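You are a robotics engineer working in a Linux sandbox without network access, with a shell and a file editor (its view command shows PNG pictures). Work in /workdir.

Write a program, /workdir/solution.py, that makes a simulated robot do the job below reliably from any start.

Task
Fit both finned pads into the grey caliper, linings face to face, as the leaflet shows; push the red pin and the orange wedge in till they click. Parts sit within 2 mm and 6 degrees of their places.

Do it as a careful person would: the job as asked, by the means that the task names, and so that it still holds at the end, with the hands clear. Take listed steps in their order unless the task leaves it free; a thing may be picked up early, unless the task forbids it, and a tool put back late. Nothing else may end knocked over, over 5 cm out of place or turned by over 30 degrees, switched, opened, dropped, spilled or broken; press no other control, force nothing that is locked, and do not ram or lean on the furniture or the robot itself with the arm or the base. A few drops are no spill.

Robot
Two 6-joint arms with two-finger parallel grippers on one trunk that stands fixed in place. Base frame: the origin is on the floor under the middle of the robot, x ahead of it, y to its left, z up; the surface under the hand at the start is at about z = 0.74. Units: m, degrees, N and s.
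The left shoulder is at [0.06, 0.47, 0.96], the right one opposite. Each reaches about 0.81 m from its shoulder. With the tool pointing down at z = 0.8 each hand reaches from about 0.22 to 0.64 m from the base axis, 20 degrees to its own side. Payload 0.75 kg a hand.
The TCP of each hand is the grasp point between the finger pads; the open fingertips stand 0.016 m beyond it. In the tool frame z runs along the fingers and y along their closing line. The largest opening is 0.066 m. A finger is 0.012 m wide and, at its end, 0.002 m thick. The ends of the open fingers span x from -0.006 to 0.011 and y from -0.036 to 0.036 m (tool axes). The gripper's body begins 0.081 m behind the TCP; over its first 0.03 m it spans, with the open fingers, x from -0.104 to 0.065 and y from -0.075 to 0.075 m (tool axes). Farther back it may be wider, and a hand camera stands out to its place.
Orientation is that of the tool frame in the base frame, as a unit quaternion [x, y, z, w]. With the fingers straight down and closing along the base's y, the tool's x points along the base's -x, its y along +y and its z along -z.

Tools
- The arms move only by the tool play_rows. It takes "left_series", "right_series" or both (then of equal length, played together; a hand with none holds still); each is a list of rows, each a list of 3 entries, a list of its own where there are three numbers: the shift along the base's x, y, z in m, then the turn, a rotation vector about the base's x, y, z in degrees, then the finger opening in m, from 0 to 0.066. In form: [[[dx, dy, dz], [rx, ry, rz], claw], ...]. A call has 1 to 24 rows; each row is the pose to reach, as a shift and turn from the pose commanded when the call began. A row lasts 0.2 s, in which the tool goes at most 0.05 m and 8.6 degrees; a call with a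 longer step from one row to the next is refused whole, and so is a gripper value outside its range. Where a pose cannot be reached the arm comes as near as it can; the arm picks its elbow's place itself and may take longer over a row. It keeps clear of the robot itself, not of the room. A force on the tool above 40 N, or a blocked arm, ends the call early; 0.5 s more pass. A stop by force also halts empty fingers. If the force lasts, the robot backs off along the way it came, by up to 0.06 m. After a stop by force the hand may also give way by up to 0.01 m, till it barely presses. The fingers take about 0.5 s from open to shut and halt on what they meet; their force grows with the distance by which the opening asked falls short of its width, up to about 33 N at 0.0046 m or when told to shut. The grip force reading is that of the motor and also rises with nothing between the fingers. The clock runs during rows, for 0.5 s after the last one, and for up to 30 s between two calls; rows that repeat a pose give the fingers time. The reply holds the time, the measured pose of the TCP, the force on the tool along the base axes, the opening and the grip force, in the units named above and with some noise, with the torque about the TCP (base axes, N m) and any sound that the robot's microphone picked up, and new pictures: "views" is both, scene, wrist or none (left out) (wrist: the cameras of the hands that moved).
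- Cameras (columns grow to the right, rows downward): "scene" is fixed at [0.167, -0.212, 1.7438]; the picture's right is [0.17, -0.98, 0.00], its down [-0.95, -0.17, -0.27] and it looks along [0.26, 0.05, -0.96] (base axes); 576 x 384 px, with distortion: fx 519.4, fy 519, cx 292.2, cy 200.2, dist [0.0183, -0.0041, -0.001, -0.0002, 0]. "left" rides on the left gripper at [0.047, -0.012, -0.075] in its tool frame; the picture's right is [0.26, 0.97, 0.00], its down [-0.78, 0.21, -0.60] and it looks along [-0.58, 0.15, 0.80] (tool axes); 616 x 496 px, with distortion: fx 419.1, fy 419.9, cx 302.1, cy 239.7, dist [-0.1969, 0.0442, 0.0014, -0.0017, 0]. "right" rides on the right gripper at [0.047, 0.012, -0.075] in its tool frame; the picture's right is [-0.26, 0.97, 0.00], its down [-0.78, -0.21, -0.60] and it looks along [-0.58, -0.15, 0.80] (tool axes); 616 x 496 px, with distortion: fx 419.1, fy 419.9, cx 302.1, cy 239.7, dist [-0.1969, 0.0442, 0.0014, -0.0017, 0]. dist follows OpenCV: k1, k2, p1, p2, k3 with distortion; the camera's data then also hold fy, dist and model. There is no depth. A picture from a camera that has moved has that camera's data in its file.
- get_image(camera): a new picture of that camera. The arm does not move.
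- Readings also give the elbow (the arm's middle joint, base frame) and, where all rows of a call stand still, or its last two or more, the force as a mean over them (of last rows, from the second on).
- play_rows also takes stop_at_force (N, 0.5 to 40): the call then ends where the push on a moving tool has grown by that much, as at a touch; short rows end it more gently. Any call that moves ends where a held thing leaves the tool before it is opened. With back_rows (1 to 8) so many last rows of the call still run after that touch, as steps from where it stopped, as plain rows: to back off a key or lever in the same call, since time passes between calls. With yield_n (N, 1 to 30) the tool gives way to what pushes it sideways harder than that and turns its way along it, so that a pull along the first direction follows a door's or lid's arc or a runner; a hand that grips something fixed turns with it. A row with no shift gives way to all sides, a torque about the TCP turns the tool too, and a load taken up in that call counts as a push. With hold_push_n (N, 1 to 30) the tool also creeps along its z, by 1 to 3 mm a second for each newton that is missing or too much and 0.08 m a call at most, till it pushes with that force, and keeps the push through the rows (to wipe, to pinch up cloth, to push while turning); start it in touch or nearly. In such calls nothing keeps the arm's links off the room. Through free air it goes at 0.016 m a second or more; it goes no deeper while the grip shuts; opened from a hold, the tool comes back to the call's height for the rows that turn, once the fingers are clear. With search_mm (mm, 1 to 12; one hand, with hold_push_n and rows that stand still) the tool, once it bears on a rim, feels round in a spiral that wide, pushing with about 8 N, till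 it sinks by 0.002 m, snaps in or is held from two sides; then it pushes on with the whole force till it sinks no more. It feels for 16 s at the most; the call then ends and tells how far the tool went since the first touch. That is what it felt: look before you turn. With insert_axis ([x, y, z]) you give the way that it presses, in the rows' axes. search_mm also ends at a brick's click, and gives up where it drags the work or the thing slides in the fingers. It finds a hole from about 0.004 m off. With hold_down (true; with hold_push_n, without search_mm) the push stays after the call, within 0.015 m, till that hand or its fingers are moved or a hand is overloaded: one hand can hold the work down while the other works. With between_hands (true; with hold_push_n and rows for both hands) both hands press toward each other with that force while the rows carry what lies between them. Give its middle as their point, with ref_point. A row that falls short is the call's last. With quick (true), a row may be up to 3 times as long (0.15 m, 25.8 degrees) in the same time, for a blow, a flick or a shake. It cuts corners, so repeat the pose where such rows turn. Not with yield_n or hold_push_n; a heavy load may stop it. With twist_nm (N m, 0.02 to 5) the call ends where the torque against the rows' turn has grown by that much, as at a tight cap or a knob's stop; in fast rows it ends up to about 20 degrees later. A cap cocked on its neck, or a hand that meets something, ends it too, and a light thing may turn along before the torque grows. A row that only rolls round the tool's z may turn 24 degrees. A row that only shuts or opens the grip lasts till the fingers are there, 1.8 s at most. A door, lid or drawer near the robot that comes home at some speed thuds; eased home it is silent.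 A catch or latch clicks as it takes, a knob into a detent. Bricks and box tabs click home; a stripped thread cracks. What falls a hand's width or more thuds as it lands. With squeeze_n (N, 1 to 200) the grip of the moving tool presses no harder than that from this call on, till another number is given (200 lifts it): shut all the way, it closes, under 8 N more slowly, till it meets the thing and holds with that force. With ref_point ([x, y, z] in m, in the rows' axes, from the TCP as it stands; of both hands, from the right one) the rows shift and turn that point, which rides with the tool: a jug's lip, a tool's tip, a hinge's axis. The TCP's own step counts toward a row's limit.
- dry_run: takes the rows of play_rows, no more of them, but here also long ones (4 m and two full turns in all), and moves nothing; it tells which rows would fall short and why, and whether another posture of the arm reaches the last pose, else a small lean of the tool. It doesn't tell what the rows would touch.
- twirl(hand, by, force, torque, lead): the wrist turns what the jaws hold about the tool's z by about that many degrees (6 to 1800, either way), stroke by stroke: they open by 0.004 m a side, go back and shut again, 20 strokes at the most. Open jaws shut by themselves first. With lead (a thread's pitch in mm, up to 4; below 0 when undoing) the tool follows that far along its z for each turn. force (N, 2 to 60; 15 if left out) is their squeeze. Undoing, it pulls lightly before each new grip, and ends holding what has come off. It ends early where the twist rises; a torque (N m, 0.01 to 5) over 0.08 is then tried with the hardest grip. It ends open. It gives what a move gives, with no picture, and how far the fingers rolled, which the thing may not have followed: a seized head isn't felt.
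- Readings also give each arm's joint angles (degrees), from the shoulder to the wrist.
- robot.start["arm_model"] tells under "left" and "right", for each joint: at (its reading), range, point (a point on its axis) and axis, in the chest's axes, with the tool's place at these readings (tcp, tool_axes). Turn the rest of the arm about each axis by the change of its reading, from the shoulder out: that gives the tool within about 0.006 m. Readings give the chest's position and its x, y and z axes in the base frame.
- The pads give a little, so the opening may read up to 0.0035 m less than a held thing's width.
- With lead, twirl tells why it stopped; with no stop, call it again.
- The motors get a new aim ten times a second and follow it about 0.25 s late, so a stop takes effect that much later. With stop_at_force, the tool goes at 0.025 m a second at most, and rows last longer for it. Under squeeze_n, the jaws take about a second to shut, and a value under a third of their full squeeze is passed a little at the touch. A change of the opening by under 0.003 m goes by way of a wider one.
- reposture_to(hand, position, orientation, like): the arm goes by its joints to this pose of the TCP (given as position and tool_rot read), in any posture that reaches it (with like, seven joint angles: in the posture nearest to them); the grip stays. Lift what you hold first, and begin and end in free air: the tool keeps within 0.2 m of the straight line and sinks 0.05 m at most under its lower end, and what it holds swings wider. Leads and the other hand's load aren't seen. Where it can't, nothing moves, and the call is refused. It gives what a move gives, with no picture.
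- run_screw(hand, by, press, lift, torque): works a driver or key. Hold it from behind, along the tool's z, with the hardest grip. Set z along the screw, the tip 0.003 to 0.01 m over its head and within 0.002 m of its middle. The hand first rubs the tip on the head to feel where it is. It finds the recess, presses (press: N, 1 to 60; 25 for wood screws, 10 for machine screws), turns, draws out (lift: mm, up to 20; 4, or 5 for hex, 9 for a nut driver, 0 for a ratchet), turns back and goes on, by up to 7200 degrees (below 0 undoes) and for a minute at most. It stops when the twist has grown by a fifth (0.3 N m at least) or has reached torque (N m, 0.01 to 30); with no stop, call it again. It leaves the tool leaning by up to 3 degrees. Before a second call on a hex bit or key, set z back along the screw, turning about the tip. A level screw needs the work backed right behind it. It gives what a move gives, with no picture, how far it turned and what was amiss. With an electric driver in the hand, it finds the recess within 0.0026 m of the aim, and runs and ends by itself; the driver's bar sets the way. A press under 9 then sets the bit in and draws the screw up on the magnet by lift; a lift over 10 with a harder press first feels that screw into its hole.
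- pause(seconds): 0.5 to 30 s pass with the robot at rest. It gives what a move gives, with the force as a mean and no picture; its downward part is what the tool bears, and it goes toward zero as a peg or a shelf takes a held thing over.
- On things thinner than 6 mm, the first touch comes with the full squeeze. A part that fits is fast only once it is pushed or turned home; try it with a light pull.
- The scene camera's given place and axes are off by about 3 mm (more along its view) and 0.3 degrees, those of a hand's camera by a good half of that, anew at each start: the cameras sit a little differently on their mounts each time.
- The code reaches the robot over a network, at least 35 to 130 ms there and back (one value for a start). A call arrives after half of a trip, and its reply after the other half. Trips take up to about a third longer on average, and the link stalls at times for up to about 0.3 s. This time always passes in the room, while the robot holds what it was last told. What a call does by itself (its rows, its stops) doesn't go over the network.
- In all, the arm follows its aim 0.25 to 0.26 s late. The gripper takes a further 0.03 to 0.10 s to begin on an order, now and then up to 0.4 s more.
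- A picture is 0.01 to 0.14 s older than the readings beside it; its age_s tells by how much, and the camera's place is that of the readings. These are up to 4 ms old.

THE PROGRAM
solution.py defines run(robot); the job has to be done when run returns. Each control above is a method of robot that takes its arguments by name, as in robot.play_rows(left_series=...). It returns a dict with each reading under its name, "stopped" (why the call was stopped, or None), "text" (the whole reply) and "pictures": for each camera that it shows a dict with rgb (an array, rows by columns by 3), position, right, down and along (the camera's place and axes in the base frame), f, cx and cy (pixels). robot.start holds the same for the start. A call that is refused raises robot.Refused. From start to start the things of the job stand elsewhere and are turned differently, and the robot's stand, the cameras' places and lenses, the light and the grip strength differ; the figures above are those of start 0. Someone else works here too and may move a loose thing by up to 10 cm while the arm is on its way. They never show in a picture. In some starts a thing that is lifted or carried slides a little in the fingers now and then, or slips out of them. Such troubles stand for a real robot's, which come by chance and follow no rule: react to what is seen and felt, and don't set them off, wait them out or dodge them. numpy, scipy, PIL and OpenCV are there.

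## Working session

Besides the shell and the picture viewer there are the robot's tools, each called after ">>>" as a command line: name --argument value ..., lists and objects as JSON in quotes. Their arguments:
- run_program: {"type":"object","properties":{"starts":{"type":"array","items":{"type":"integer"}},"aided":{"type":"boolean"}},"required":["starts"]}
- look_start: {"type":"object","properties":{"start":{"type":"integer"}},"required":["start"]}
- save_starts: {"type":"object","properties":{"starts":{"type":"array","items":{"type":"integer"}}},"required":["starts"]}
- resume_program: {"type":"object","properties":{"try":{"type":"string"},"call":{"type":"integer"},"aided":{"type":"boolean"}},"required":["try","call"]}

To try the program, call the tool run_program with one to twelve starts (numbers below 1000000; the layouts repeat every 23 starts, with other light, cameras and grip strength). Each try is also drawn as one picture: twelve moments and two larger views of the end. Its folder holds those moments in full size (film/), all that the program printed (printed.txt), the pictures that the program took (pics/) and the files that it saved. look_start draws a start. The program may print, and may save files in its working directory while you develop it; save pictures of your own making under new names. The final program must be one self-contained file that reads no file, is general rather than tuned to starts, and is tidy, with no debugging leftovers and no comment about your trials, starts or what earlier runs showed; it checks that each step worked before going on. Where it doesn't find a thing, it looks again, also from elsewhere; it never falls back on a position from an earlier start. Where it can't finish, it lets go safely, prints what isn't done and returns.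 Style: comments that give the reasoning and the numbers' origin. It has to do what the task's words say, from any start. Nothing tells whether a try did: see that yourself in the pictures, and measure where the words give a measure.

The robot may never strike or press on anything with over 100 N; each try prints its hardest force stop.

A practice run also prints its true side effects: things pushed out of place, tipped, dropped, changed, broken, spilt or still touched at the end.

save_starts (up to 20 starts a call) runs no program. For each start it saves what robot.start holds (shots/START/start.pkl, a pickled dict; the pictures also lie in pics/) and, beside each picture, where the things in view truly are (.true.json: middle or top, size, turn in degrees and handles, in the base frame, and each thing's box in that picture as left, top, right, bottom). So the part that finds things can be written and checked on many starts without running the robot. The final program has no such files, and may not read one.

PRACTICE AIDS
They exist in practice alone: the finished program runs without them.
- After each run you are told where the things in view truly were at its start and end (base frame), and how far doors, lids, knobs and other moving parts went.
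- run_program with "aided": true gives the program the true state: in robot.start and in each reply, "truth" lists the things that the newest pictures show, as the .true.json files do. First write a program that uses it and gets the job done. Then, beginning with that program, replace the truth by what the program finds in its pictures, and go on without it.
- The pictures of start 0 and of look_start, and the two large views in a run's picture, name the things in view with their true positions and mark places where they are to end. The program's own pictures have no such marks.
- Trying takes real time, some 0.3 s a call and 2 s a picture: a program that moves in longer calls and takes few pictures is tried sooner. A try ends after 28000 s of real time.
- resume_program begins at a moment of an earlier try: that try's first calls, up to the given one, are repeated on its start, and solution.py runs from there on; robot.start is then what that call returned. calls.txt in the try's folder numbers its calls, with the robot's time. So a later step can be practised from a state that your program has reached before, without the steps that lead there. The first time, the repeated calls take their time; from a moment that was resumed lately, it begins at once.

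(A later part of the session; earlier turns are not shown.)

```bash
cd /workdir && cat src/70_hands.py
```

```text
# ---------------------------------------------------------------- taking and laying down

STAND_OFF = 40  # from so far back along the fingers the camera has a part in full view


def leaning(lean):
    """Tool axes that close along x and lean from straight down towards y, the camera uppermost."""
    return rx(-lean) @ rz(-90 if lean > 0 else 90) @ rx(180)


class Grip:
    """The tool's axes in a part's, round a point of the part that the tips pass by one of the depths."""

    def __init__(self, point, width, axes, depths, cost):
        self.point, self.width, self.axes, self.depths, self.cost = np.array(point, float), width, axes, depths, cost
        self.tool = self.at(depths[0])

    def at(self, depth):
        return pose(self.axes, self.point) @ shift(depth * Z - TIPS)


# A pad is fitted by the ends of its fins and the wedge by the edges of its tab: both then hang in
# the camera's sight between the fingers. The pin is held by its head. A little skew spares the
# elbow its full stretch at a far caliper.
FITTING_GRIPS = {
    PAD: [Grip((0, -3.3, 33.2), 28, leaning(side * lean) @ rx(skew), (2.6, 1.3, 0),
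               ((lean - 60) / 30) ** 2 + abs(skew) / 6)
          for side in (1, -1) for lean in range(20, 101, 8) for skew in (0, 6, -6, 11, -11)],
    PIN: [Grip((0, 4, 0), 8, ry(roll) @ leaning(-lean) @ rz(180), (1.5, 0.3, -0.8),
               ((lean - 38) / 15) ** 2 + (roll / 25) ** 2)
          for lean in range(10, 53, 7) for roll in (0, 15, -15, 30, -30)],
    WEDGE: [Grip((0, 0, 47), 27.6, leaning(side * lean) @ rx(skew), (3, 1, -0.7),
                 ((lean - 45) / 20) ** 2 + abs(skew) / 5)
            for side in (1, -1) for lean in range(10, 91, 8) for skew in (0, 6, -6, 11, -11, 16, -16)],
}

# Grips that only serve to get a part out of a tight spot: at any lean, with the camera on either
# side, and a pad also by the ends of its plate or from end to end.
LEANS = [(lean, skew, flip) for lean in range(-60, 61, 10) for skew in (0, 8, -8, 15, -15) for flip in (0, 180)]


def any_way(point, width, uprights, depths, cost):
    """Grips from all round each of the part's turns that stand for upright."""
    return [Grip(point, width, upright @ leaning(lean) @ rx(skew) @ rz(flip), depths,
                 cost + (lean / 40) ** 2 + (skew * width / 250) ** 2 + abs(skew) / 15)
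            for upright in uprights for lean, skew, flip in LEANS]


RESCUE_GRIPS = {
    PAD: any_way((0, -3.3, 33.2), 28, (rx(-76), rx(96)), (2.6, 1.3, 0), 0)
    + any_way((0, 0, 9), 36, (rx(-76), rx(96)), (3, 2, 1), 2)
    + any_way((0, -3.3, 20), 39.5, (rx(-76) @ rz(90), rx(96) @ rz(90)), (2.4, 1.7, 1), 2),
    PIN: any_way((0, 4.5, 0), 8, [np.eye(3)], (2, 0.6, -0.8), 0),
    WEDGE: any_way((0, 0, 47), 27.6, (rx(-90), rx(0), rx(90)), (3, 1, -0.7), 0),
}


class Hands(Search):
    """Takes the small parts and lays them down."""

    @staticmethod
    def reach_cost(arm, T, grip):
        """The strain of taking a part that lies at T."""
        cost = arm.cost(T @ grip.tool) if T[2] @ grip.tool[:, 2] < -0.3 else np.inf
        return cost if cost == np.inf else max(cost, arm.cost(T @ grip.tool @ shift(-STAND_OFF * Z)))

    def way_in(self, part, T, grip, spare=0.5):
        """The depth and opening at which the fingers best get round a part at T, and how tight that is."""
        bench, *rest = self.obstacles(part)

        def tightness(depth, opening):
            tool, room = T @ grip.at(depth), 5
            low = self.room(tool, opening, [bench], 0.5)
            if low < spare:
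                return np.inf
            for back, width in ((0, opening), (0, grip.width), (8, opening), (22, opening), (STAND_OFF, opening)):
                room = self.room(tool @ shift(-back * Z), width, rest, room)
                if room < spare:
                    return np.inf
            return 3 / max(room, 0.5) - 0.6 + 10 * (0.5 - min(room, low))

        return cheapest([((grip.depths[0] - depth) / 2.5 + (5.5 - play) / 2, depth, grip.width + 2 * play)
                         for depth in grip.depths for play in (5.5, 2.5)], tightness)

    def take(self, part, arm, grip):
        """Close in on a part, looking twice on the way, and grip it."""
        arm.opening = max(grip.width + 11, 45)
        self.travel(arm, arm.nearest(part.at @ grip.tool @ shift(-STAND_OFF * Z)))
        part.loosen((1, 1, 0.2), 1)
        for back in (12, 0):
            part.known = bool(self.watch(arm, part))
            if not part.known:
                raise Trouble(f"the {part.name} is no longer where it was")
            if back and any(board.lost for board in self.boards):
                raise Trouble("a board is no longer where it was")
            way, _ = self.way_in(part, part.at, grip, spare=0)
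            if not way:
                raise Trouble(f"there is no room for the fingers at the {part.name}")
            depth, arm.opening = way
            arm.settle(part.at @ grip.at(depth - back), 1 + back / 8)
        arm.grip(0)
        # The fingers centre it and square it up, but it may turn about their closing line.
        part.put(part.at, 0.8, (6 if part is self.pin else 3, 2, 2), arm, grip.point)
        part.grip = grip
        self.check_hold(arm)

    def check_hold(self, arm):
        """The fingers' pads give by up to 3.5 mm; any narrower, and they hold nothing."""
        part = self.load(arm)
        if not part.grip.width - 4.5 < arm.width < part.grip.width + 4:
            part.holder, part.known = None, False
            raise Trouble(f"the {arm.name} hand does not hold the {part.name}")

    def openness(self, part, spots):
        """How far spots on the bench are from all but this part, and how handy they are for both arms."""
        _, *rest = self.obstacles(part)
        points = np.c_[spots[:, :2], np.full(len(spots), BENCH + 3)]
        free = np.min([shape.distance(place(inv(at), points)) for shape, at in rest], axis=0)
        free[spots[:, 0] < self.caliper.at[0, 3] - 210] = 0  # within 45 mm of the bench's edge
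        return free, 5 * np.minimum(free, 50) - np.hypot(spots[:, 0] - 300, 1.5 * spots[:, 1])

    def free_places(self, part, poses=None):
        """Its stances, or these poses, at spots on the bench before the robot that are clear of everything."""
        spots = box(np.arange(self.caliper.at[0, 3] - 205, 500, 20), range(-240, 241, 20), [BENCH])
        (free, handy), chosen = self.openness(part, spots), []
        for k in np.argsort(-handy):
            if free[k] > 0.5 * part.shape.size + 10 and all(norm(spots[k] - other) > 35 for other in chosen):
                chosen.append(spots[k])
        poses = poses or part.stances[::len(part.stances) // 30]
        return [shift(spot) @ T for spot in chosen[:12] for T in poses]

    def drop(self, part, T, tool, width):
        """From how high above T the fingers, at this pose in the part's axes, can let it go."""
        obstacles = self.obstacles(part)
        for height in (0.5, 2, 3.5, 5):
            at = shift(height * Z) @ T @ tool
            if self.room(at, width + 8, obstacles[:1], 1) > 0.5:
                free = all(self.room(at @ shift(-back * Z), width + 8, obstacles[1:], 4) > 3 for back in (0, 30))
                return height if free else np.inf
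        return np.inf

    def lay_down(self, arm, wish=None):
        """Lay what the hand holds on the bench, as near to the wished pose as its hold allows."""
        part = self.load(arm)
        self.watch(arm, part)
        tool, lying = inv(part.unknown.value), self.free_places(part) + ([] if wish is None else [wish])
        wish = part.at if wish is None else wish
        # Where the hand can't turn it flat, it is stood on the bench as it hangs.
        for places in (lying, self.free_places(part, grounded(part.shape, [part.at[:3, :3]], range(0, 360, 30)))):
            best, _ = cheapest([(arm.cost(T @ tool) + norm(gap(T, wish)) / 10, T) for T in places],
                               lambda T: self.drop(part, T, tool, arm.width))
            if best:
                break
        else:
            raise Trouble(f"there is nowhere to lay the {part.name} down")
        goal = shift(self.drop(part, best[0], tool, arm.width) * Z) @ best[0] @ tool
        self.travel(arm, arm.nearest(shift(25 * Z) @ goal))
        self.check_hold(arm)
        arm.settle(shift(6 * Z) @ goal, 2)
        arm.glide(goal, 2, force=0 * Z)
        part.put(best[0], 2, 4)
        self.let_go(arm)

    def slides(self, part):
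        """Steps by which a part can slide into the open: the cost, the step, and where the tips begin."""
        _, *rest = self.obstacles(part)
        steps = np.array([length * rz(way) @ X for length in (35, 70, 105) for way in range(0, 360, 15)])
        corners = place(part.at, part.shape.corners) - part.middle

        def room(step):
            return min(apart(part.shape, shift(step) @ part.at, *other, 3) for other in rest)

        least = room(0 * X) - 1
        for step, free, handy in zip(steps, *self.openness(part, part.middle + steps)):
            if free > 0 and all(room(t * step) > least for t in np.linspace(0.1, 1, 10)):
                way = unit(step)
                yield 0.5 - handy / 40, step, ((corners @ way).min() - 7) * way
                # The tips also catch in the groove between a pad's lining and its fins.
                if part in self.pads and abs(part.at[:3, 2] @ way) > 0.7:
                    yield -handy / 40, step, 0 * way

    def plan_slide(self, parts):
        """The part to slide, the arm, the tool's pose at the beginning and its step."""
        options = []
        for part in parts:
            slides = list(self.slides(part))
            for arm, yaw, lean, roll in itertools.product(self.arms, range(0, 360, 20), (15, 35, 55), range(0, 360, 45)):
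                T = pose(rz(yaw) @ leaning(lean) @ rz(roll), part.middle + 3 * Z) @ shift(-TIPS)
                cost = arm.cost(T) + lean / 30
                options += [(cost + more, part, arm, shift(start) @ T, step - start / 3)
                            for more, step, start in slides if cost < np.inf]

        def hindrance(part, arm, T, step):
            tools, rest = [shift(t * step) @ T for t in np.linspace(0, 1, 8)], self.obstacles(part)[1:]
            cost = arm.cost(tools[0]) + arm.cost(tools[-1])
            return cost if cost < np.inf and all(self.room(at, 0, rest, 3) > 2 for at in tools) else np.inf

        return cheapest(options, hindrance)[0]

    def slide(self, parts):
        """Sweep a part that no grip gets round over the bench, with the shut fingertips."""
        plan = self.plan_slide([part for part in parts if part.middle[2] < BENCH + 22])
        if not plan:
            raise Trouble(f"no hand can take the {parts[0].name} as it lies")
        part, arm, T, step = plan
        arm.opening = 0
        self.travel(arm, arm.nearest(shift(25 * Z) @ T))
        for _ in range(4):
            T = shift(-self.room(T, 0, self.obstacles(), 5) * Z) @ T
        arm.settle(shift(4 * Z) @ T, 1.5)
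        arm.glide(T, 2, -3 * Z)
        part.put(shift(0.75 * step) @ part.at, 10, 15)  # it lags behind the tips
        arm.glide(shift(step) @ T, 4, -3 * Z)
        self.let_go(arm)

    @staticmethod
    def let_go(arm):
        """Open by 4 mm a side and draw the fingers back along themselves."""
        arm.grip(min(arm.width + 9, WIDE))
        arm.follow(arm.line(arm.at @ shift(-30 * Z), 5, arm.nearest), force=0 * Z)
```

```bash
cd /workdir && cat src/80_job.py
```

```text
# ---------------------------------------------------------------- the job


class Seat:
    """Where a part belongs, in the caliper's axes, and how it gets there."""

    def __init__(self, name, parts, point, turns, way, mouth, releases):
        self.name, self.parts, self.point, self.way = name, parts, np.array(point, float), way
        self.turns = turns  # the turns in which the part may sit there
        self.mouth = mouth  # how far short of its seat the part first meets the caliper
        self.releases = releases  # how far short of it the fingers may let go
        self.shape = parts[0].shape
        self.part = None  # the part that is known to sit there
        self.tried = False  # whether a part has been brought there, and so may have fallen in
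        self.presses = 0  # how often the part in it has been pressed; after two it has to come out
        self.views = []  # the last pictures that showed nothing there
        along = self.shape.corners @ way
        self.nose = along.max() * way
        self.tail = self.shape.corners[along < along.min() + 0.01].mean(0)

    def at(self, R, short=0):
        return pose(R, self.point - short * self.way)


class Planner(Hands):
    """Chooses the part, arm and grip for a seat."""

    def seat_cost(self, arm, seat, R, tool):
        """The strain of bringing a part, held with the tool at this pose in its axes, to its seat."""
        tools = [self.caliper.at @ seat.at(R, short) @ tool for short in (seat.mouth + 12, seat.releases[0])]
        # Strain counts for more here than elsewhere: a stretched arm lands up to 4 mm astray.
        return 2.5 * max(arm.cost(T) for T in tools) + 2 * tools[0][2, 1] ** 2

    def best_turn(self, arm, seat, tool):
        return min(((self.seat_cost(arm, seat, R, tool), R) for R in seat.turns), key=lambda option: option[0])

    def release(self, part, seat, R, tool, width):
        """How far short of the seat the fingers have to let go."""
        obstacles = self.obstacles(part)
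        for short in seat.releases:
            T = self.caliper.at @ seat.at(R, short) @ tool
            if all(self.room(T, opening, obstacles, 2) > 0.7 for opening in (width, width + 8)):
                return short
        return np.inf

    def plan(self, parts, seat):
        """Which part to take, with which arm and grip, and where to lay it down first, if anywhere."""
        fitting = [(grip.cost + self.best_turn(arm, seat, grip.tool)[0], arm, grip)
                   for arm in self.arms for grip in FITTING_GRIPS[seat.shape]]
        fitting = sorted((option for option in fitting if option[0] < np.inf), key=lambda option: option[0])

        @functools.cache
        def early(arm, grip):
            return self.release(parts[0], seat, self.best_turn(arm, seat, grip.tool)[1], grip.tool, grip.width) / 10

        direct, cost = cheapest([(cost + self.reach_cost(arm, part.at, grip), part, arm, grip)
                                 for part in parts for cost, arm, grip in fitting],
                                lambda part, arm, grip: self.way_in(part, part.at, grip)[1] + early(arm, grip))
        # A second grip is a second chance to fumble, which counts like 4 of strain.
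        if cost > cheapest(fitting, early)[1] + 5:
            relay, more = self.plan_relay(parts, fitting, early)
            if more + 4 < cost:
                return relay[:4]
        return direct and [*direct, None]

    def plan_relay(self, parts, fitting, early):
        """The best way to lay a part down so that it can then be taken with one of the fitting grips."""
        shape, bench = parts[0].shape, self.obstacles()[:1]
        places, options = functools.cache(self.free_places), []

        def rescue(part, arm, grip):
            lying = [self.caliper.at @ shift(5 * Z) @ T @ grip.tool for T in (part.stances[0], part.stances[-1])]
            flat = any(self.room(T, grip.width + 8, bench, 1) > 0.5 for T in lying)
            return self.way_in(part, part.at, grip)[1] if flat else np.inf

        @functools.cache
        def steep(tilt):
            """The best fitting grips that keep off the bench when the part lies on it at this tilt."""
            T = self.caliper.at @ stances(shape, [tilt], [0])[0]
            return [(cost, arm, grip) for cost, arm, grip in fitting
                    if self.room(T @ grip.at(grip.depths[-1]), grip.width + 5, bench, 2) > 1][:10]

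        @functools.cache
        def retakes(part, k):
            T = places(part)[k]
            return [(cost + self.reach_cost(arm, T, grip), arm, grip)
                    for cost, arm, grip in steep(round(90 - heading(T[2, 1:]), 1))] + [(np.inf,)]

        def bound(part, k):
            return min(cost for cost, *_ in retakes(part, k))

        @functools.cache
        def retake(part, k):
            return cheapest(retakes(part, k),
                            lambda arm, grip: early(arm, grip) + self.way_in(part, places(part)[k], grip)[1])[1]

        def tightness(part, arm, grip, T, k):
            cost = self.drop(part, T, grip.tool, grip.width) / 5
            return cost if cost == np.inf else cost + retake(part, k) - bound(part, k)

        rescues = [(grip.cost + self.reach_cost(arm, part.at, grip), part, arm, grip)
                   for part in parts for grip in RESCUE_GRIPS[shape] for arm in self.arms]
        for cost, part, arm, grip in itertools.islice(ranked(rescues, rescue), 10):
            options += [(cost + self.reach_cost(arm, T, grip) + bound(part, k), part, arm, grip, T, k)
                        for k, T in enumerate(places(part)) if bound(part, k) < np.inf]
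        return cheapest(options, tightness)


class Job(Planner):
    """Fits the parts in the leaflet's order."""

    def __init__(self, robot):
        super().__init__(robot)
        # A pad falls home by itself once its plate is in the pocket.
        drops, rolls = (4, 7, 10, 13), [ry(a) for a in sorted(range(-60, 61, 12), key=abs)]
        self.seats = [Seat("first pad", self.pads, (0, -4.55, 75.2), [rz(0)], -Z, 26, drops),
                      Seat("second pad", self.pads, (0, 4.55, 75.2), [rz(180)], -Z, 26, drops),
                      Seat("pin", [self.pin], (0, -31.9, 96.9), rolls, Y, 41, (0, 4, 20)),
                      Seat("wedge", [self.wedge], (0, 0, 79.6), [rz(0), rz(180)], -Z, 35, (0, 3, 8))]

    def offset(self, part, seat):
        """How far a part is short of its seat, how far its nose is off the way there, and its slant."""
        T = inv(self.caliper.at) @ part.at
        nose = place(T, seat.nose) - seat.point - seat.nose
        slant = max(angle(T[:3, :3] @ seat.way, seat.way), min(angle(T[:3, 1], R[:, 1]) for R in seat.turns))
        return -nose @ seat.way, norm(np.cross(nose, seat.way)), slant

    def entered(self, part, seat):
        short, aside, slant = self.offset(part, seat)
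        return part.known and part in seat.parts and -5 < short < seat.mouth - 3 and aside < 3.5 and slant < 15

    def withdraw(self, arm, seat):
        """Free the held part from the caliper or from where it lies; the wedge's holder is 13 mm deep."""
        short, aside, _ = self.offset(self.load(arm), seat)
        if aside < 15 and -20 < short < seat.mouth + 10:
            way = -self.caliper.at[:3, :3] @ seat.way
            self.shove(arm, shift((seat.mouth + 10 - short) * way) @ arm.at, way)
        else:
            arm.follow(arm.line(shift(28 * Z) @ arm.at, 4, arm.nearest), force=0 * Z)
        self.check_hold(arm)
        if self.entered(self.load(arm), seat):
            raise Trouble(f"the {seat.name} does not come out")

    def insert(self, arm, seat):
        """Bring the held part into its seat while the other hand watches from the side, and let go."""
        part = self.load(arm)

        def reachable_turn():
            cost, R = self.best_turn(arm, seat, inv(part.unknown.value))
            if cost == np.inf:
                raise Trouble(f"the {seat.name} is held so that its seat is out of reach")
            return R

        def tool(short):
            return self.caliper.at @ seat.at(R, short) @ inv(part.unknown.value)

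        def loosen(mm):
            self.check_hold(arm)
            part.loosen((mm, mm / 4, mm), (3 * mm, mm, mm), part.grip.point)

        self.watch(arm, part)
        R = reachable_turn()
        seat.tried, seat.presses = True, 0
        self.sounds.clear()
        self.travel(arm, arm.nearest(tool(seat.mouth + 20)))
        loosen(1.5)
        self.watch(arm, part)
        # The hand's own camera can't tell how the part has swung about the fingers' closing line.
        view = self.look_at(part, 185, [arm.other], side=[-1, -0.4 * arm.side, 0.35], busy=[arm.at, tool(0)])
        if not self.watch(arm.other, part, view):
            raise Trouble(f"the {seat.name} is not to be seen in the fingers")
        R = reachable_turn()
        for _ in range(7):
            arm.settle(tool(seat.mouth + 6), 2)
            loosen(0.4)
            self.watch(arm, part)
            self.watch(arm.other, part)
            arm.settle(tool(seat.mouth + 3), 0.7 + np.abs(seat.way + 0.4 * X))
            arm.glide(tool(seat.mouth - 6), 2, force=0 * Z)
            loosen(0.7)
            if self.watch(arm.other, part) and self.entered(part, seat):
                break
            self.withdraw(arm, seat)
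            loosen(2)
            self.watch(arm.other, part)
        else:
            raise Trouble(f"the {seat.name} does not enter the caliper")
        release = min(self.release(part, seat, R, inv(part.unknown.value), arm.width), seat.releases[-1])
        self.shove(arm, tool(release or -5), self.caliper.at[:3, :3] @ seat.way)
        self.check_hold(arm)
        part.put(self.caliper.at @ seat.at(R, max(self.offset(part, seat)[0], 0)), 0.3, 0.7, self.caliper)
        self.let_go(arm)

    def shove(self, arm, goal, way):
        """Work the tool along a way to a pose, pushing 3 N harder at each stall. Ends at a click.

        The arm is ten times stiffer along itself than across: merely aiming ahead would push
        aslant, and jam the pin in its bore."""
        force, fast = 0, self.clicked()
        for _ in range(40):
            short = gap(goal, arm.at)[:3] @ way
            if short < 1.5 or force > 18 or self.clicked() > fast:
                break
            with contextlib.suppress(Stopped):
                arm.glide(shift(min(3.5 - short, 0) * way) @ goal, 1.5, force * way)
            gone = short - gap(goal, arm.at)[:3] @ way
            force = max(force + 3 * (gone < min(short, 3.5) / 2) - 2 * (gone > 4), 0)
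        arm.rest()

    def clicked(self):
        return bool(self.sounds) and self.sounds[-1] != "pop"

    def measure(self, part, seat):
        """Look from two sides whether a part is in its seat, and how deep."""
        if not part.known:
            part.put(self.caliper.at @ seat.at(seat.turns[0]), 1, 1)
        views, y = [], 1 if seat.point[1] > 0 else -1
        for side in ([-1, 0.4 * y, 0.35], [-0.4, y, 0.9]):
            views.append(self.look_at(part, 170, self.arms, seat.views, side))
            self.see(views[-1], self.caliper)

        def score(T):
            doubt = part.doubt(T, 0.7, play)
            return np.mean([Fit(view, part.shape, T, doubt, 3 * play, self.others(part)).score for view in views])

        play = 2 if part in self.pads else 1  # degrees by which it rocks in its seat
        T = max((self.caliper.at @ seat.at(seat.turns[0], short) for short in range(0, seat.mouth, 2)), key=score)
        part.put(T, 0.4 + np.abs(seat.way), play, self.caliper)
        if score(T) < self.FAINT or not any([self.see(view, part) for view in views]):
            part.holder, part.known, seat.views = None, False, views
        return part.known

    def press(self, part, seat):
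        """Push a part that sits proud home with the leading corner of the shut fingertips."""
        tail, way = seat.point + part.unknown.value[:3, :3] @ seat.tail, self.caliper.at[:3, :3] @ seat.way
        back = shift(-(self.offset(part, seat)[0] + 5) * way)
        options = []
        for arm, yaw, lean in itertools.product(self.arms, range(-60, 61, 20), (-50, -35, -20, 20, 35, 50)):
            axes = rz(yaw) @ leaning(lean)
            home = self.caliper.at @ pose(axes, tail) @ shift(-TIPS - 5 * np.sign(axes[:, 0] @ seat.way) * X)
            cost = max(arm.cost(T) for T in (home, back @ home))
            options.append((cost + angle(axes[:, 2], seat.way) / 30, arm, home))
        best, _ = cheapest(options, lambda arm, home: 0 if min(self.room(home, 0, self.obstacles(part), 2),
                                                               self.room(back @ home, 0, self.obstacles(), 5) - 3) > 0.7 else np.inf)
        if not best:
            raise Trouble(f"no hand can press the {seat.name} home")
        arm, home = best
        arm.opening = 0
        self.travel(arm, arm.nearest(back @ home @ shift(-25 * Z)))
        arm.settle(back @ home)
        self.shove(arm, shift(5 * way) @ home, way)
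        arm.glide(shift(-8 * way) @ arm.at @ shift(-25 * Z), force=0 * Z)

    def find(self, seat):
        """The part that is in the seat, or else those that could go there, as close looks confirm them."""
        parts = [part for part in seat.parts if not any(self.entered(part, other) for other in self.seats if other is not seat)]
        for part in sorted(parts, key=lambda part: not part.known):
            if self.entered(part, seat) or seat.tried and not part.known:
                if self.measure(part, seat):
                    return [part]
                break
        if not all(thing.known and not thing.lost for thing in parts + self.boards):
            self.survey()
        parts = [part for part in parts if part.known and self.inspect(part)]
        if not parts:
            raise Trouble(f"the {seat.name} is not to be found")
        return parts

    def attempt(self, seat):
        """See how things stand, and take the next step towards filling a seat."""
        parts = self.find(seat)
        part = max(parts, key=lambda part: self.entered(part, seat))
        if self.entered(part, seat):
            # A catch that two hard presses can't make click, with the part in place, has taken unheard.
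            if self.offset(part, seat)[0] < 1.5 and (seat.shape is PAD or self.clicked() or seat.presses > 1):
                seat.part = part
                return
            seat.presses += 1
            if seat.presses == 2 and part is self.pin:
                self.seats[0].part = self.seats[1].part = None  # a pad that sits proud would block it
            if seat.presses <= 2:
                return self.press(part, seat)
        plan = self.plan(parts, seat)
        if not plan:
            return self.slide(parts)
        part, arm, grip, stopover = plan
        self.take(part, arm, grip)
        self.withdraw(arm, seat)
        if stopover is None:
            self.insert(arm, seat)
        else:
            self.lay_down(arm, stopover)

    def recover(self, seat):
        """Get both hands empty and clear of the work; a part that has entered its seat stays there."""
        for arm in sorted(self.arms, key=lambda arm: not self.load(arm)):
            for last in (False, False, True):
                with self.trying():
                    part = self.load(arm)
                    if part and (last or self.entered(part, seat) and seat.presses <= 2):
                        part.put(part.at, 2, 4)
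                        self.let_go(arm)
                    elif part:
                        self.withdraw(arm, seat)
                        self.lay_down(arm)
                    elif self.room(arm.at, arm.width, self.obstacles(), 12) < 12:
                        self.let_go(arm)
                    break

    def work(self):
        for arm in sorted(self.arms, key=lambda arm: -arm.side * arm.at[1, 3]):
            arm.assign(arm.parked)
        for _ in range(40):
            seat = next((seat for seat in self.seats if not seat.part), None)
            if not seat:
                break
            with self.trying():
                self.attempt(seat)
            self.recover(seat)
        for arm in self.arms:
            with self.trying():
                self.travel(arm, arm.parked)


def run(robot):
    job = Job(robot)
    job.work()
    missing = [seat.name for seat in job.seats if not seat.part]
    print(f"Not fitted: {', '.join(missing)}." if missing else "Both pads, the pin and the wedge are fitted.")
```

```bash
cd /workdir && cat dev/hooks.py dev/tdist.py dev/build.py dev/ed.py dev/sum.sh dev/tr.sh dev/big.py; cat dev/lib.py
```

```text
# ================================================================ development hooks
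import pickle as _pk, time as _time
np.set_printoptions(precision=2, suppress=True, linewidth=200)
def _packed(d):
    return dict(d, pictures={n: dict(p, rgb=cv2.imencode('.png', np.asarray(p['rgb'], 'uint8'))[1]) for n, p in (d.get('pictures') or {}).items()})
class _Robot:
    def __init__(s, r):
        s.r = r; s.start = r.start; s.Refused = r.Refused; s.n = 0; s.log = [('start', {}, _packed(r.start))]; s.last = r.start; s.truth = r.start.get('truth')
    def __getattr__(s, name):
        def f(**k):
            d = getattr(s.r, name)(**k); s.n += 1; s.log.append((name, k, _packed(d))); s.last = d
            if d.get('pictures'): s.truth = d.get('truth')
            extra = [l for l in d['text'].split('\n') if not l.startswith(('stops so', 'stopped', 'right joints', 't:', 'left_', 'right_', 'chest', 'left joints', 'right joints', 'pic')) and l.strip()]
            if extra: _say('!!', extra)
            return d
        return f
View.rgb = property(lambda s: s.smooth)
_R = [None]; _EXTRA = {}; _IMS = []
_TR = []; _print = print; _ECHO = [False]
def _say(*a):
    _TR.append('[%d %.0fs] ' % (_R[0].n, _R[0].last['t']) + ' '.join(map(str, a)))
    if _ECHO[0]: _print(_TR[-1])
_SAID = []
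class _Enough(Exception): pass
def print(*a):
    _say('>>', *a)
    if a not in _SAID: _print(*a)
    _SAID.append(a)
    if _SAID.count(a) >= 4: _print('DEV STOP'); raise _Enough
def _draw(view, shape, T, others, label):
    o = Outline(view, shape, T, others); px = view.project(place(T, shape.corners))
    bx = np.r_[np.clip(px.min(0) - 25, 0, [560, 440]), np.clip(px.max(0) + 25, 50, view.free.shape[::-1])].astype(int)
    bx[2:] = np.maximum(bx[2:], bx[:2] + 50)
    s = min(300 / (bx[2] - bx[0]), 300 / (bx[3] - bx[1]))
    im = cv2.resize(view.rgb[bx[1]:bx[3], bx[0]:bx[2]], None, fx=s, fy=s, interpolation=cv2.INTER_CUBIC); im = (255 * np.clip(im / 255, 0, 1) ** .65).astype('uint8')
    for p, w in zip(o.pixels, o.support()):
        cv2.circle(im, tuple(np.round(((p - bx[:2] + .5) * s - .5) * 8).astype(int)), 6, (0, 255, 0) if w > .3 else (255, 0, 255), -1, cv2.LINE_AA, 3)
    cv2.putText(im, '#%d ' % len(_IMS) + label, (2, 12), 0, .42, (255, 255, 0)); _IMS.append(im)
_SEES = []
def _state(j):
    hs = [None, j.caliper, *j.arms]
    return dict(values=[u.value for u in j.belief.unknowns], doubt=j.belief.doubt.copy(), things=[(t.known, hs.index(t.holder), t.grip and vars(t.grip)) for t in j.things],
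                arms=[{k: getattr(a, k) for k in ('q', 'mount', 'width', 'opening')} for a in j.arms])
_travel = Cell.travel
def _travel2(self, arm, goal):
    _EXTRA.setdefault('travels', []).append(dict(n=_R[0].n, pre=_state(self), arm=self.arms.index(arm), goal=goal))
    return _travel(self, arm, goal)
Cell.travel = _travel2
_picture = Arm.picture
def _picture2(self):
    v = _picture(self); v.n = _R[0].n; return v
Arm.picture = _picture2
_see = Sight.see
def _see2(self, view, thing, *a, **k):
    before = inv(view.arm.camera(view.q)) @ thing.at
    pre = _state(self)
    f = _see(self, view, thing, *a, **k)
    after = inv(view.arm.camera(view.q)) @ thing.at; M = shift(thing.shape.middle)
    _say('  see #%d' % len(_IMS), view.arm.name[0], thing.name, '%.2f n%d' % (f.score, f.count) if f else 'NOT SEEN', gap(view.at @ after @ M, view.at @ before @ M).round(1) if f else '')
    _SEES.append(dict(pre=pre, q=view.q, screens=[T for _, T in view.screens], n=view.n, arm=view.arm.name, thing=self.things.index(thing), cam=view.at, tool=view.arm.tool(view.q), width=view.width, at=thing.at, score=f.score if f else 0, held=thing.holder is view.arm, all=[t.at if t.known else None for t in self.things]))
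    _draw(view, thing.shape, thing.at, self.others(thing), '[%d] %s %.2f' % (_R[0].n, thing.name, f.score if f else 0))
    return f
Sight.see = _see2
_follow = Arm.follow
_MOVES = []
def _follow2(self, path, *a, **k):
    q0 = self.q
    try: _follow(self, path, *a, **k)
    finally: _MOVES.append(dict(n=_R[0].n, arm=self.name, q0=q0, goal=path[-1], q=self.q, cmd=self.command, lag=self.lag.copy(), rows=len(path)))
Arm.follow = _follow2
def _wrap(cls, name):
    old = getattr(cls, name, None)
    if old is None: return
    def new(self, *a, **k):
        _say(name, *[getattr(x, 'name', None) or (x if isinstance(x, (int, float, str)) else '') for x in a]); return old(self, *a, **k)
    setattr(cls, name, new)
for _n in 'survey inspect take lay_down insert slide press measure let_go'.split(): _wrap(Job, _n) if _n != 'let_go' else None
_offset = Job.entered
def _offset2(self, part, seat):
    r = _offset(self, part, seat); T = inv(self.caliper.at) @ part.at
    if not part.known or part.shape is not seat.shape or norm(T[:3, 3] - seat.point) > 70 or self.offset(part, seat)[2] > 90: return r
    _say('  entered', r, 'nose', (place(T, seat.nose) - seat.point - seat.nose).round(1), 'tail', (place(T, seat.tail * np.abs(seat.way)) - seat.point - seat.tail * np.abs(seat.way)).round(1))
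    if _TR[-1] in _TR[-6:-1]: _TR.pop()
    return r
Job.entered = _offset2
_glide = Arm.glide
def _glide2(self, T, pace=6, force=None):
    a = self.at
    try: _glide(self, T, pace, force)
    except Stopped: _say('  STOPPED'); raise
    finally:
      if force is not None: _say('  push', gap(T, a)[:3].round(1), '%.0fN' % norm(force), 'miss', gap(self.at, T)[:3].round(1), 'F', _R[0].last[self.name + '_wrist_force'], 'w %.1f' % self.width, 'q2 %.0f' % self.q[2])
Arm.glide = _glide2
_look = Cell.look_at
def _look2(self, thing, *a, **k):
    v = _look(self, thing, *a, **k)
    if k.get('side') is not None: _say('  view from', v.arm.name[0], (v.at[:3, 3] - thing.middle).round(), 'q', v.q.round())
    return v
Cell.look_at = _look2
_plan = Job.plan
def _plan2(self, parts, seat):
    _EXTRA.setdefault('worlds', []).append(dict(pre=_state(self), seat=self.seats.index(seat), parts=[self.things.index(p) for p in parts], at=[t.at if t.known else None for t in self.things], arms=[[u.value for u in a.unknowns] for a in self.arms]))
    t0 = _time.process_time(); r = _plan(self, parts, seat)
    if not r: _say('NO PLAN'); return r
    g = r[2]
    _say('plan', seat.name, r[0].middle.round(), r[1].name, 'w%.0f lean %.0f skew %.0f' % (g.width, angle(g.axes[:, 2], -Z), 90 - angle(g.axes[:, 2], X)), 'relay' if r[3] is not None else '', '%.0fs' % (_time.process_time() - t0)); return r
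Job.plan = _plan2
_run = run
def run(robot):
    _R[0] = r = _Robot(robot); t0 = _time.process_time()
    try: _run(r)
    except _Enough: pass
    finally:
        import resource; _say('peak %d MB' % (resource.getrusage(0).ru_maxrss >> 10)); _say('end; cpu %.0fs' % (_time.process_time() - t0))
        if getattr(robot, 'offline', False) is not True:
            _pk.dump(dict(log=r.log, ims=[cv2.imencode('.jpg', i)[1] for i in _IMS], moves=_MOVES, sees=_SEES, extra=_EXTRA), open('log.pkl', 'wb'))
            open('trace.txt', 'w').write('\n'.join(_TR) + '\n')
# practice only: false beliefs and fingers that open by themselves, to exercise the recovery
_D = [None]; _DONE = set()
def _dice():
    if _D[0] is None: _D[0] = np.random.default_rng(int(np.asarray(_R[0].start['pictures']['scene']['rgb']).sum()))
    return _D[0]
_plan3 = Job.plan
def _plan4(self, parts, seat):
    d = _dice()
    if ('m', seat.name) not in _DONE:
        _DONE.add(('m', seat.name))
        if d.random() < _PMOVE:
            part = (_plan3(self, parts, seat) or parts)[0]
            group = [part] if part in self.pads else [self.pin_board] + [p for p in (self.pin, self.wedge) if not p.holder]
            rest = [(t.shape, t.at) for t in self.things if t not in group and t.known]
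            for _ in range(200):
                c = group[0].middle; v = d.uniform(25, 100) * rz(d.uniform(0, 360)) @ X
                M = shift(c + v) @ pose(rz(d.uniform(-25, 25))) @ shift(-c)
                if 300 < (c + v)[0] < 500 and abs((c + v)[1] - self.caliper.at[1, 3]) < 215 and min(apart(group[0].shape, M @ group[0].at, *o, 20) for o in rest) > 12: break
            for t in group: t.unknown.value = M @ t.unknown.value
            _say('TEST moved', group[0].name, v.round()); _print('TEST moved', group[0].name, v[:2].round())
    return _plan3(self, parts, seat)
Job.plan = _plan4
_follow3 = Arm.follow; _J = [None]
_ins = Job.insert
def _ins2(self, arm, seat):
    _J[0] = None
    if ('d', seat.name) not in _DONE:
        _DONE.add(('d', seat.name))
        if _dice().random() < _PDROP: _J[0] = seat.name
    return _ins(self, arm, seat)
Job.insert = _ins2
def _follow4(self, path, *a, **k):
    if _J[0] and self.opening == 0 and self.width > 3:
        way = [c for a_, b in zip([self.q] + path, path) for c in between(a_, b, 10, 5)]
        _follow3(self, way[:_dice().integers(1, len(way) + 1)][::-4][::-1])
        _say('TEST drop', _J[0], self.at[:3, 3].round()); _print('TEST drop', _J[0], self.at[:3, 3].round()); _J[0] = None
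        self.grip(self.width + 8); self.grip(0); raise Stopped('TEST: it left the tool ' + str(_R[0].n))
    return _follow3(self, path, *a, **k)
Arm.follow = _follow4
_PMOVE, _PDROP = .4, .45
import sys,glob
fs=sorted(glob.glob('src/*.py'))+[f'dev/{a}.py' for a in sys.argv[1:]]
s=''.join(open(f).read().strip('\n')+'\n\n\n' for f in fs).rstrip('\n')+'\n'
compile(s,'solution.py','exec'); open('solution.py','w').write(s); print(s.count('\n'),'lines')
def sub(f,a,b,n=1):
    import glob
    f=f if '/' in f else glob.glob(f'src/{f}*')[0]
    s=open(f).read(); assert s.count(a)>=1,(f,a); open(f,'w').write(s.replace(a,b) if n==0 else s.replace(a,b,n))
def span(f,a,b,new):
    import glob
    f=f if '/' in f else glob.glob(f'src/{f}*')[0]
    s=open(f).read(); i=s.index(a); j=s.index(b,i+1) if b else len(s); open(f,'w').write(s[:i]+new+s[j:])
#!/bin/bash
# sum.sh RUN : one line of events per start
for d in runs/$(printf %03d $1)_start*; do echo -n "${d#*start}: "; awk '
/ survey/{printf "SURVEY "} / plan /{printf "%s%s ", ($0~/left/?"l":"r"), ($0~/relay/?"R":"")} / lay_down/{printf "lay "} / insert /{printf "<%s> ", $NF; pend=0}
/ push .* [0-9]*N miss/{p=$0} /entered False/{f++; if(f%2)printf "x"} / press /{printf "press "} /STOPPED/{printf "STOP "} /heard/{printf "%s ", substr($NF,1,4)} /NOT SEEN/{printf "?%s ",$6}
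/Trouble/{printf "T%s] ", $1} /end; cpu/{printf "| %s %s\n",$2,$NF}' $d/trace.txt; done
#!/bin/bash
# tr.sh run start [from-call to-call]
grep -v "see #.*caliper 0\|see #.*board 0" runs/$(printf %03d $1)_start$2/trace.txt | awk -v a=${3:-0} -v b=${4:-99999} '{n=substr($1,2)+0} n>=a&&n<=b' | sed 's/  */ /g; s/\[ /[/g; s/ \]/]/g; s/ [0-9]*s\]/]/' | cut -c1-150
from lib import *
ims=[]; M=int(os.environ.get('M',15)); S=int(os.environ.get('S',400))
for a in sys.argv[1:]:
    r,s,ns=a.split(':')
    for i in ns.split(','):
        e=runlog(int(r),int(s))['sees'][int(i)]; v,o=view_of(int(r),int(s),e)
        px=v.project(place(e['at'],SHAPES[e['thing']].corners)); bx=np.r_[np.maximum(px.min(0)-M,0),np.minimum(px.max(0)+M,[616,496])].astype(int)
        me=(SHAPES[e['thing']],e['at'])
        im=draw(v,[(*me,o)]+([(*o[0],[me]+o[1:])] if os.environ.get('C') else []),bx,size=(S,S),g=.55); cv2.putText(im,f'{s}:{i}',(2,14),0,.5,(255,255,0)); ims.append(im)
out(ims,1600//S)
import os; os.environ['OMP_NUM_THREADS']=os.environ['OPENBLAS_NUM_THREADS']='1'
import sys,pickle,glob,time,json; sys.path.insert(0,'.')
for f in sorted(glob.glob('src/*.py')): exec(compile(open(f).read(),f,'exec'))
from plot import grid,panel
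View.rgb = property(lambda s: s.smooth)
exec(open('dev/draw.py').read())
np.set_printoptions(precision=2,suppress=True,linewidth=190)
STARTS=[1,2,3,4,5,6,9,10,11,12,16,18]
def log(s,r='010'): return pickle.load(open(f'runs/{r}_start{s}/log.pkl','rb'))
_s=open('dev/ref2.py').read(); exec(_s[_s.index('def refine2'):_s.index('STARTS=')])
SHAPES=[CALIPER,LEAFLET,PIN_BOARD,PAD_BOARD,PAD,PAD,PIN,WEDGE]
@functools.lru_cache(4)
def runlog(r,s): return pickle.load(open(f'runs/{r:03d}_start{s}/log.pkl','rb'))
def view_of(r,s,e):
    p=dict(runlog(r,s)['log'][e['n']][2]['pictures'][e['arm']]); p['rgb']=cv2.imdecode(p['rgb'],1)
    v=View(p); v.at=e['cam']; v.block(finger_solids(e['width']),e['tool'],4); v.n=e['n']
    return v,[(SHAPES[i],T) for i,T in enumerate(e['all']) if T is not None and i!=e['thing']]
def out(ims,cols=6):
    os.system('rm -f v/*.png'); grid(ims,cols,'v/a.png')
def job_of(r,s,pre):
    class R: start=runlog(r,s)['log'][0][2]
    j=Job(R); hs=[None,j.caliper,*j.arms]; j.belief.doubt=pre['doubt'].copy()
    for u,v in zip(j.belief.unknowns,pre['values']): u.value=v
    for t,(k,h,g) in zip(j.things,pre['things']):
        t.known,t.holder=k,hs[h]
        if g: t.grip=Grip(g['point'],g['width'],g['axes'],g['depths'],g['cost'])
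    for a,d in zip(j.arms,pre['arms']): vars(a).update(d)
    return j
def see_of(r,s,i):
    e=runlog(r,s)['sees'][i]; j=job_of(r,s,e['pre']); v,_=view_of(r,s,e); v.arm=j.arms[e['arm']=='left']; v.q=e['q']; v.width=e['width']
    v.screens=list(zip((FINGER,FINGER,HAND),e['screens'])); return j,v,j.things[e['thing']]
```

```bash
cd /workdir && bash dev/sum.sh 28; bash dev/tr.sh 28 7 | tail -120
```

```text
1: SURVEY l l ?pad T[40] SURVEY l <pad> xxr <pad> r <pin> T[189] T[190] SURVEY ?pin r <pin> snap l l ?pin ?wedge T[273] SURVEY l <wedge> snap | 886s] 417s
2: SURVEY l l <pad> T[53] T[54] SURVEY l <pad> r <pad> thud T[145] T[146] SURVEY rR lay r <pad> r r ?pin ?pin T[242] SURVEY r <pin> T[282] T[283] SURVEY ?pin ?pin ?pin r <pin> xpress snap r <wedge> snap | 1198s] 534s
20: SURVEY l l ?pad T[42] SURVEY l <pad> xr <pad> T[143] T[144] SURVEY r <pad> r <pin> snap r r ?pin ?wedge T[267] SURVEY r <wedge> snap | 870s] 425s
32: SURVEY l <pad> r <pad> r <pin> thud T[136] xT[137] SURVEY ?pin ?pin ?pin r <pin> thud STOP T[204] SURVEY ?pin ?pin ?pin T[239] SURVEY ?pin ?pin ?pin rR lay r <pin> STOP STOP STOP STOP STOP STOP STOP STOP press snap r l ?pin ?wedge T[364] SURVEY r <wedge> T[405] T[406] SURVEY ?wedge T[439] SURVEY ?wedge T[471] SURVEY r <wedge> snap | 1462s] 736s
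40: SURVEY ?pad l <pad> xx?pad r <pad> thud T[111] T[112] SURVEY r <pad> r r ?pin ?pin T[185] SURVEY r <pin> T[226] xT[227] SURVEY ?pin ?pin ?pin rR ?pin T[263] SURVEY ?pin ?pin ?pin r <pin> press snap r l ?pin ?wedge T[369] SURVEY r <wedge> thud T[411] T[412] SURVEY ?wedge T[442] SURVEY ?wedge T[475] SURVEY T[508] T[514] T[519] T[524] | 1477s] 771s
7: SURVEY l l ?pad T[43] SURVEY l <pad> thud T[89] T[90] SURVEY l <pad> rR rR ?pad T[163] SURVEY rR lay l <pad> ?pad ?pad T[228] xlay l <pad> ?pad ?pad T[256] xlay l <pad> ?pad ?pad T[282] xlay l <pad> ?pad ?pad ?pad ?pad x?pad ?pad ?pad ?pad ?pad ?pad x?pad ?pad ?pad ?pad ?pad ?pad ?pad ?pad x?pad ?pad ?pad ?pad T[398] xlay l <pad> ?pad ?pad T[424] | 1119s] 577s
77: SURVEY l <pad> press r <pad> thud T[110] T[111] SURVEY r <pad> r <pin> snap r <wedge> snap | 702s] 291s
80: SURVEY l <pad> r r ?pad T[84] SURVEY r <pad> xxr <pin> T[189] xT[190] SURVEY ?pin ?pin ?pin T[223] T[228] T[234] T[239] | 656s] 400s
[282] >> Trouble: the second pad is not to be seen in the fingers.
[282] entered False nose [-2.7 3.8 41.9] tail [-2.5 3.8 41.9]
[283] entered False nose [-2.3 5.1 69.] tail [-1.8 5. 69.]
[283] lay_down left
[284] see #150 l pad 0.59 n280 [-0.1 -0.4 -0.2 0. 0.1 -0.1]
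[288] push [-0.1 -0.6 -5.5] 0N miss [0.3 -1.6 0.2] F [-6.1, 19.8, 5.1] w 26.6 q2 68
[290] entered True nose [0.2 0. -0.3] tail [-0. -0. -0.3]
[290] inspect pad
[294] see #155 l pad 0.67 n312 [-0.6 0.3 -0.2 0.1 0.8 0.1]
[294] see #156 l pad 0.48 n389 [0.1 -0.1 0.6 -0. -0.7 -0.]
[294] plan second pad [348. -22. 745.] left w28 lean 68 skew 0 0s
[294] take pad left 
[296] see #159 l pad 0.59 n370 [-0.1 0.1 -0. 0.1 -0.2 0.]
[298] see #161 l pad 0.44 n358 [-0. 0.1 0. 0. -0. 0.]
[303] insert left second pad
[304] see #163 l pad 0.51 n275 [1. -0.3 1. 0.4 0.3 -0.5]
[307] see #165 l pad 0.63 n276 [0. -0.3 -0.4 0.2 -0.1 0.2]
[309] view from r [-157. -91. 35.] q [71. 24. 116. -97. 57. 54.]
[309] see #167 r pad 0.40 n265 [0.1 0.1 -0.1 -0.4 0.4 0.]
[311] see #169 l pad 0.55 n275 [-0. -0. -0. 0.3 -0.1 -0.1]
[312] see #171 r pad 0.35 n287 [0.1 0.2 0.4 -0.3 -0.1 0.2]
[314] push [-0.1 -0.2 -7.9] 0N miss [-0.4 -0.2 0.] F [3.7, -2.2, 4.0] w 26.6 q2 76
[315] see #173 r pad NOT SEEN 
[315] see #174 r pad NOT SEEN 
[316] push [0. -0. 3.5] 0N miss [0.1 0.5 -1.6] F [12.7, -11.7, -11.1] w 26.6 q2 76
[317] push [-0.1 -0.5 3.5] 0N miss [0.6 0. -1.2] F [-2.7, 1.6, -7.5] w 26.6 q2 76
[318] push [-0.6 -0. 3.5] 0N miss [0.6 -0.6 1.3] F [0.2, -0.8, -8.6] w 26.6 q2 76
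[319] push [-0.6 0.6 3.5] 0N miss [0.8 -0.5 -0.1] F [14.4, -13.1, -8.5] w 26.6 q2 76
[320] push [-0.8 0.5 3.5] 0N miss [-0.1 -0.5 0.6] F [14.7, -12.9, -7.7] w 26.6 q2 76
[321] entered False nose [-1.3 -1. 36.4] tail [-0.6 -1.2 36.4]
[322] see #176 r pad 0.31 n278 [0.2 0.6 -0.2 -0.5 -0.7 0.5]
[324] see #178 l pad 0.56 n275 [-0. -0.2 -0.1 0.1 -0. -0.7]
[325] see #180 r pad 0.33 n296 [0. -0.1 -0. -0.3 -0.2 0.1]
[327] push [0.8 0.2 -8.2] 0N miss [-0.1 -0.1 -0.7] F [-0.4, 3.1, 3.4] w 26.6 q2 76
[328] see #182 r pad NOT SEEN 
[328] see #183 r pad NOT SEEN 
[329] push [0. -0. 3.5] 0N miss [0.3 -0. -2.8] F [6.1, -6.8, -8.3] w 26.6 q2 76
[330] push [-0.3 0. 3.5] 3N miss [1.8 -0.8 7.4] F [6.4, -6.2, -8.6] w 26.6 q2 75
[331] push [-1.8 0.8 3.5] 1N miss [0.2 -0.4 0.9] F [9.6, -8.8, -8.3] w 26.6 q2 76
[332] entered False nose [0.2 -0.2 36.3] tail [1. -0.4 36.3]
[333] see #185 r pad 0.31 n280 [0.1 0.1 -0. -0.1 -0.2 -0.]
[335] see #187 l pad 0.56 n276 [-0. 0.2 -0.4 -0.1 -0.3 -0.3]
[336] see #189 r pad NOT SEEN 
[336] see #190 r pad NOT SEEN 
[338] push [-0.2 -0.2 -9.5] 0N miss [0.6 -0.7 4.6] F [-8.4, 10.2, 6.6] w 26.6 q2 76
[339] see #192 r pad NOT SEEN 
[339] see #193 r pad NOT SEEN 
[340] push [0. -0. 3.5] 0N miss [-0.5 0.6 -0.5] F [10.3, -9.0, -8.5] w 26.6 q2 76
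[341] push [0.5 -0.6 3.5] 0N miss [-0.4 -0.4 1.3] F [5.0, -3.1, -7.3] w 26.6 q2 76
[342] push [0.4 0.4 3.5] 0N miss [1.4 -0. 2.3] F [13.0, -9.9, -8.5] w 26.6 q2 76
[343] entered False nose [2.3 -0.7 38.] tail [2. -0.7 38.]
[344] see #195 r pad 0.31 n262 [0.2 0.6 -0.5 -0.2 0.3 0.3]
[347] see #197 l pad 0.56 n276 [-0.1 -0.3 0. 0.3 -0.6 -0.6]
[348] see #199 r pad 0.30 n268 [0.1 -0. 0.2 -0.2 -0.1 0.2]
[351] push [-0. 0.3 -9.3] 0N miss [0.4 -0.4 -0.8] F [-14.3, 11.7, 4.9] w 26.6 q2 76
[352] see #201 r pad NOT SEEN 
[352] see #202 r pad NOT SEEN 
[353] push [0. -0. 3.5] 0N miss [-0.3 0.7 -1.1] F [15.2, -13.9, -9.1] w 26.6 q2 76
[354] push [0.3 -0.7 3.5] 0N miss [0.1 0. 0.1] F [1.7, 0.4, -8.0] w 26.6 q2 76
[355] push [-0.1 -0. 3.5] 0N miss [-0. -0.5 2.9] F [14.2, -11.8, -9.6] w 26.6 q2 76
[356] push [0. 0.5 3.5] 0N miss [1.2 0.9 0.3] F [-3.1, 1.2, -6.4] w 26.6 q2 76
[357] entered False nose [1.4 0.1 35.8] tail [1.5 -0.1 35.8]
[358] see #204 r pad NOT SEEN 
[358] see #205 r pad NOT SEEN 
[360] see #207 l pad 0.51 n278 [-0. 0.2 -0.8 0.3 -0.2 -0.4]
[361] see #209 r pad NOT SEEN 
[361] see #210 r pad NOT SEEN 
[363] push [-0.6 0.2 -8.1] 0N miss [-0.5 -0.4 1.5] F [3.2, -2.9, 4.4] w 26.6 q2 76
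[364] see #212 r pad NOT SEEN 
[364] see #213 r pad NOT SEEN 
[365] push [0. -0. 3.5] 0N miss [0.2 0.6 -4.1] F [10.4, -9.3, -11.1] w 26.6 q2 76
[366] push [-0.2 -0.6 3.5] 3N miss [0.3 -1.7 7.3] F [-1.6, -0.3, -8.1] w 26.6 q2 76
[367] push [-0.3 1.7 3.5] 1N miss [-0.4 -0.4 1.3] F [15.9, -12.6, -8.4] w 26.6 q2 77
[368] entered False nose [-1. -1.1 36.3] tail [-1.3 -0.7 36.3]
[369] see #215 r pad 0.31 n266 [0.3 0.2 -0.2 -0.9 -0.3 0.5]
[371] see #217 l pad 0.55 n274 [-0.2 -0.1 -0.2 0.1 -0.2 -0.6]
[372] see #219 r pad 0.30 n269 [0.1 -0.1 0. -0.1 -0.1 0.2]
[376] push [-0.1 -0.7 -8.7] 0N miss [0.3 -0.5 -0.4] F [-12.0, 12.1, 5.7] w 26.6 q2 75
[377] see #221 r pad NOT SEEN 
[377] see #222 r pad NOT SEEN 
[378] push [0. -0. 3.5] 0N miss [-0.3 -0.1 -0.3] F [14.3, -12.2, -9.1] w 26.6 q2 75
[379] push [0.3 0.1 3.5] 0N miss [0.6 -0.4 2.6] F [2.8, -3.5, -7.1] w 26.6 q2 75
[380] push [-0.6 0.4 3.5] 0N miss [0.6 -0.4 1.7] F [4.7, -4.9, -8.5] w 26.6 q2 75
[381] push [-0.6 0.4 1.8] 0N miss [0.4 -0.2 0.4] F [-1.8, 0.6, -7.7] w 26.6 q2 75
[382] entered False nose [0.5 -0.6 36.7] tail [0.8 -1.2 36.7]
[383] see #224 r pad 0.30 n261 [0.2 0.6 -0.5 -1. 0.2 0.5]
[385] see #226 l pad 0.56 n274 [-0.2 -0.3 0.1 0.3 -0.5 -0.6]
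[386] see #228 r pad NOT SEEN 
[386] see #229 r pad NOT SEEN 
[392] push [0.6 0.2 -9.2] 0N miss [1.6 -1. 4.9] F [-11.1, 9.9, 7.5] w 26.6 q2 76
[393] see #231 r pad NOT SEEN 
[393] see #232 r pad NOT SEEN 
[394] push [0. -0. 3.5] 0N miss [1.1 -1.1 -0.] F [9.5, -8.2, -8.5] w 26.6 q2 75
[395] push [-1.1 1.1 3.5] 0N miss [1.3 -1.5 1.1] F [15.7, -13.8, -8.1] w 26.6 q2 75
[396] push [-1.3 1.5 2.8] 0N miss [1.4 -0.3 0.6] F [12.5, -10.9, -8.0] w 26.6 q2 75
[397] entered False nose [3.8 -1.8 37.5] tail [3.5 -1.6 37.4]
[398] see #234 r pad 0.33 n269 [0.3 0.5 -0.2 -0.1 -0.4 0.5]
[398] >> Trouble: the second pad does not enter the caliper.
[398] entered False nose [4.1 -1.6 37.8] tail [3.6 -1.3 37.8]
[399] entered False nose [5.5 -2.5 66.9] tail [4.9 -2.1 66.9]
[399] lay_down left
[400] see #236 l pad 0.63 n275 [-0.2 -0.1 0. -0.3 0. -0.5]
[404] push [-0.8 0.9 -6.6] 0N miss [0.4 -1.4 1.2] F [-4.3, 11.7, 4.8] w 26.6 q2 67
[406] entered True nose [0.2 0. -0.3] tail [-0.1 -0. -0.3]
[406] inspect pad
[410] see #241 l pad 0.67 n313 [-0.5 0.5 -0.1 -0.3 1.1 0.]
[410] see #242 l pad 0.51 n384 [0. -0.3 0.5 0.3 -0.9 -0.]
[410] plan second pad [349. -21. 745.] left w28 lean 76 skew 0 0s
[410] take pad left 
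[412] see #245 l pad 0.61 n385 [0.1 0. 0. 0.3 -0.2 -0.]
[414] see #246 l pad 0.57 n369 [-0. 0.1 0.1 -0. -0. 0.]
[417] insert left second pad
[418] see #248 l pad 0.53 n294 [1.1 -1. 0.9 0.1 -0.2 -0.8]
[421] see #250 l pad 0.54 n296 [0. -0.2 -0.1 0.1 0. -0.]
[424] view from r [-148. -83. 72.] q [72. 25. 111. -93. 61. 17.]
[424] see #252 r pad NOT SEEN 
[424] see #253 r pad NOT SEEN 
[424] >> Trouble: the second pad is not to be seen in the fingers.
[424] peak 345 MB
[424] end; cpu 577s
```

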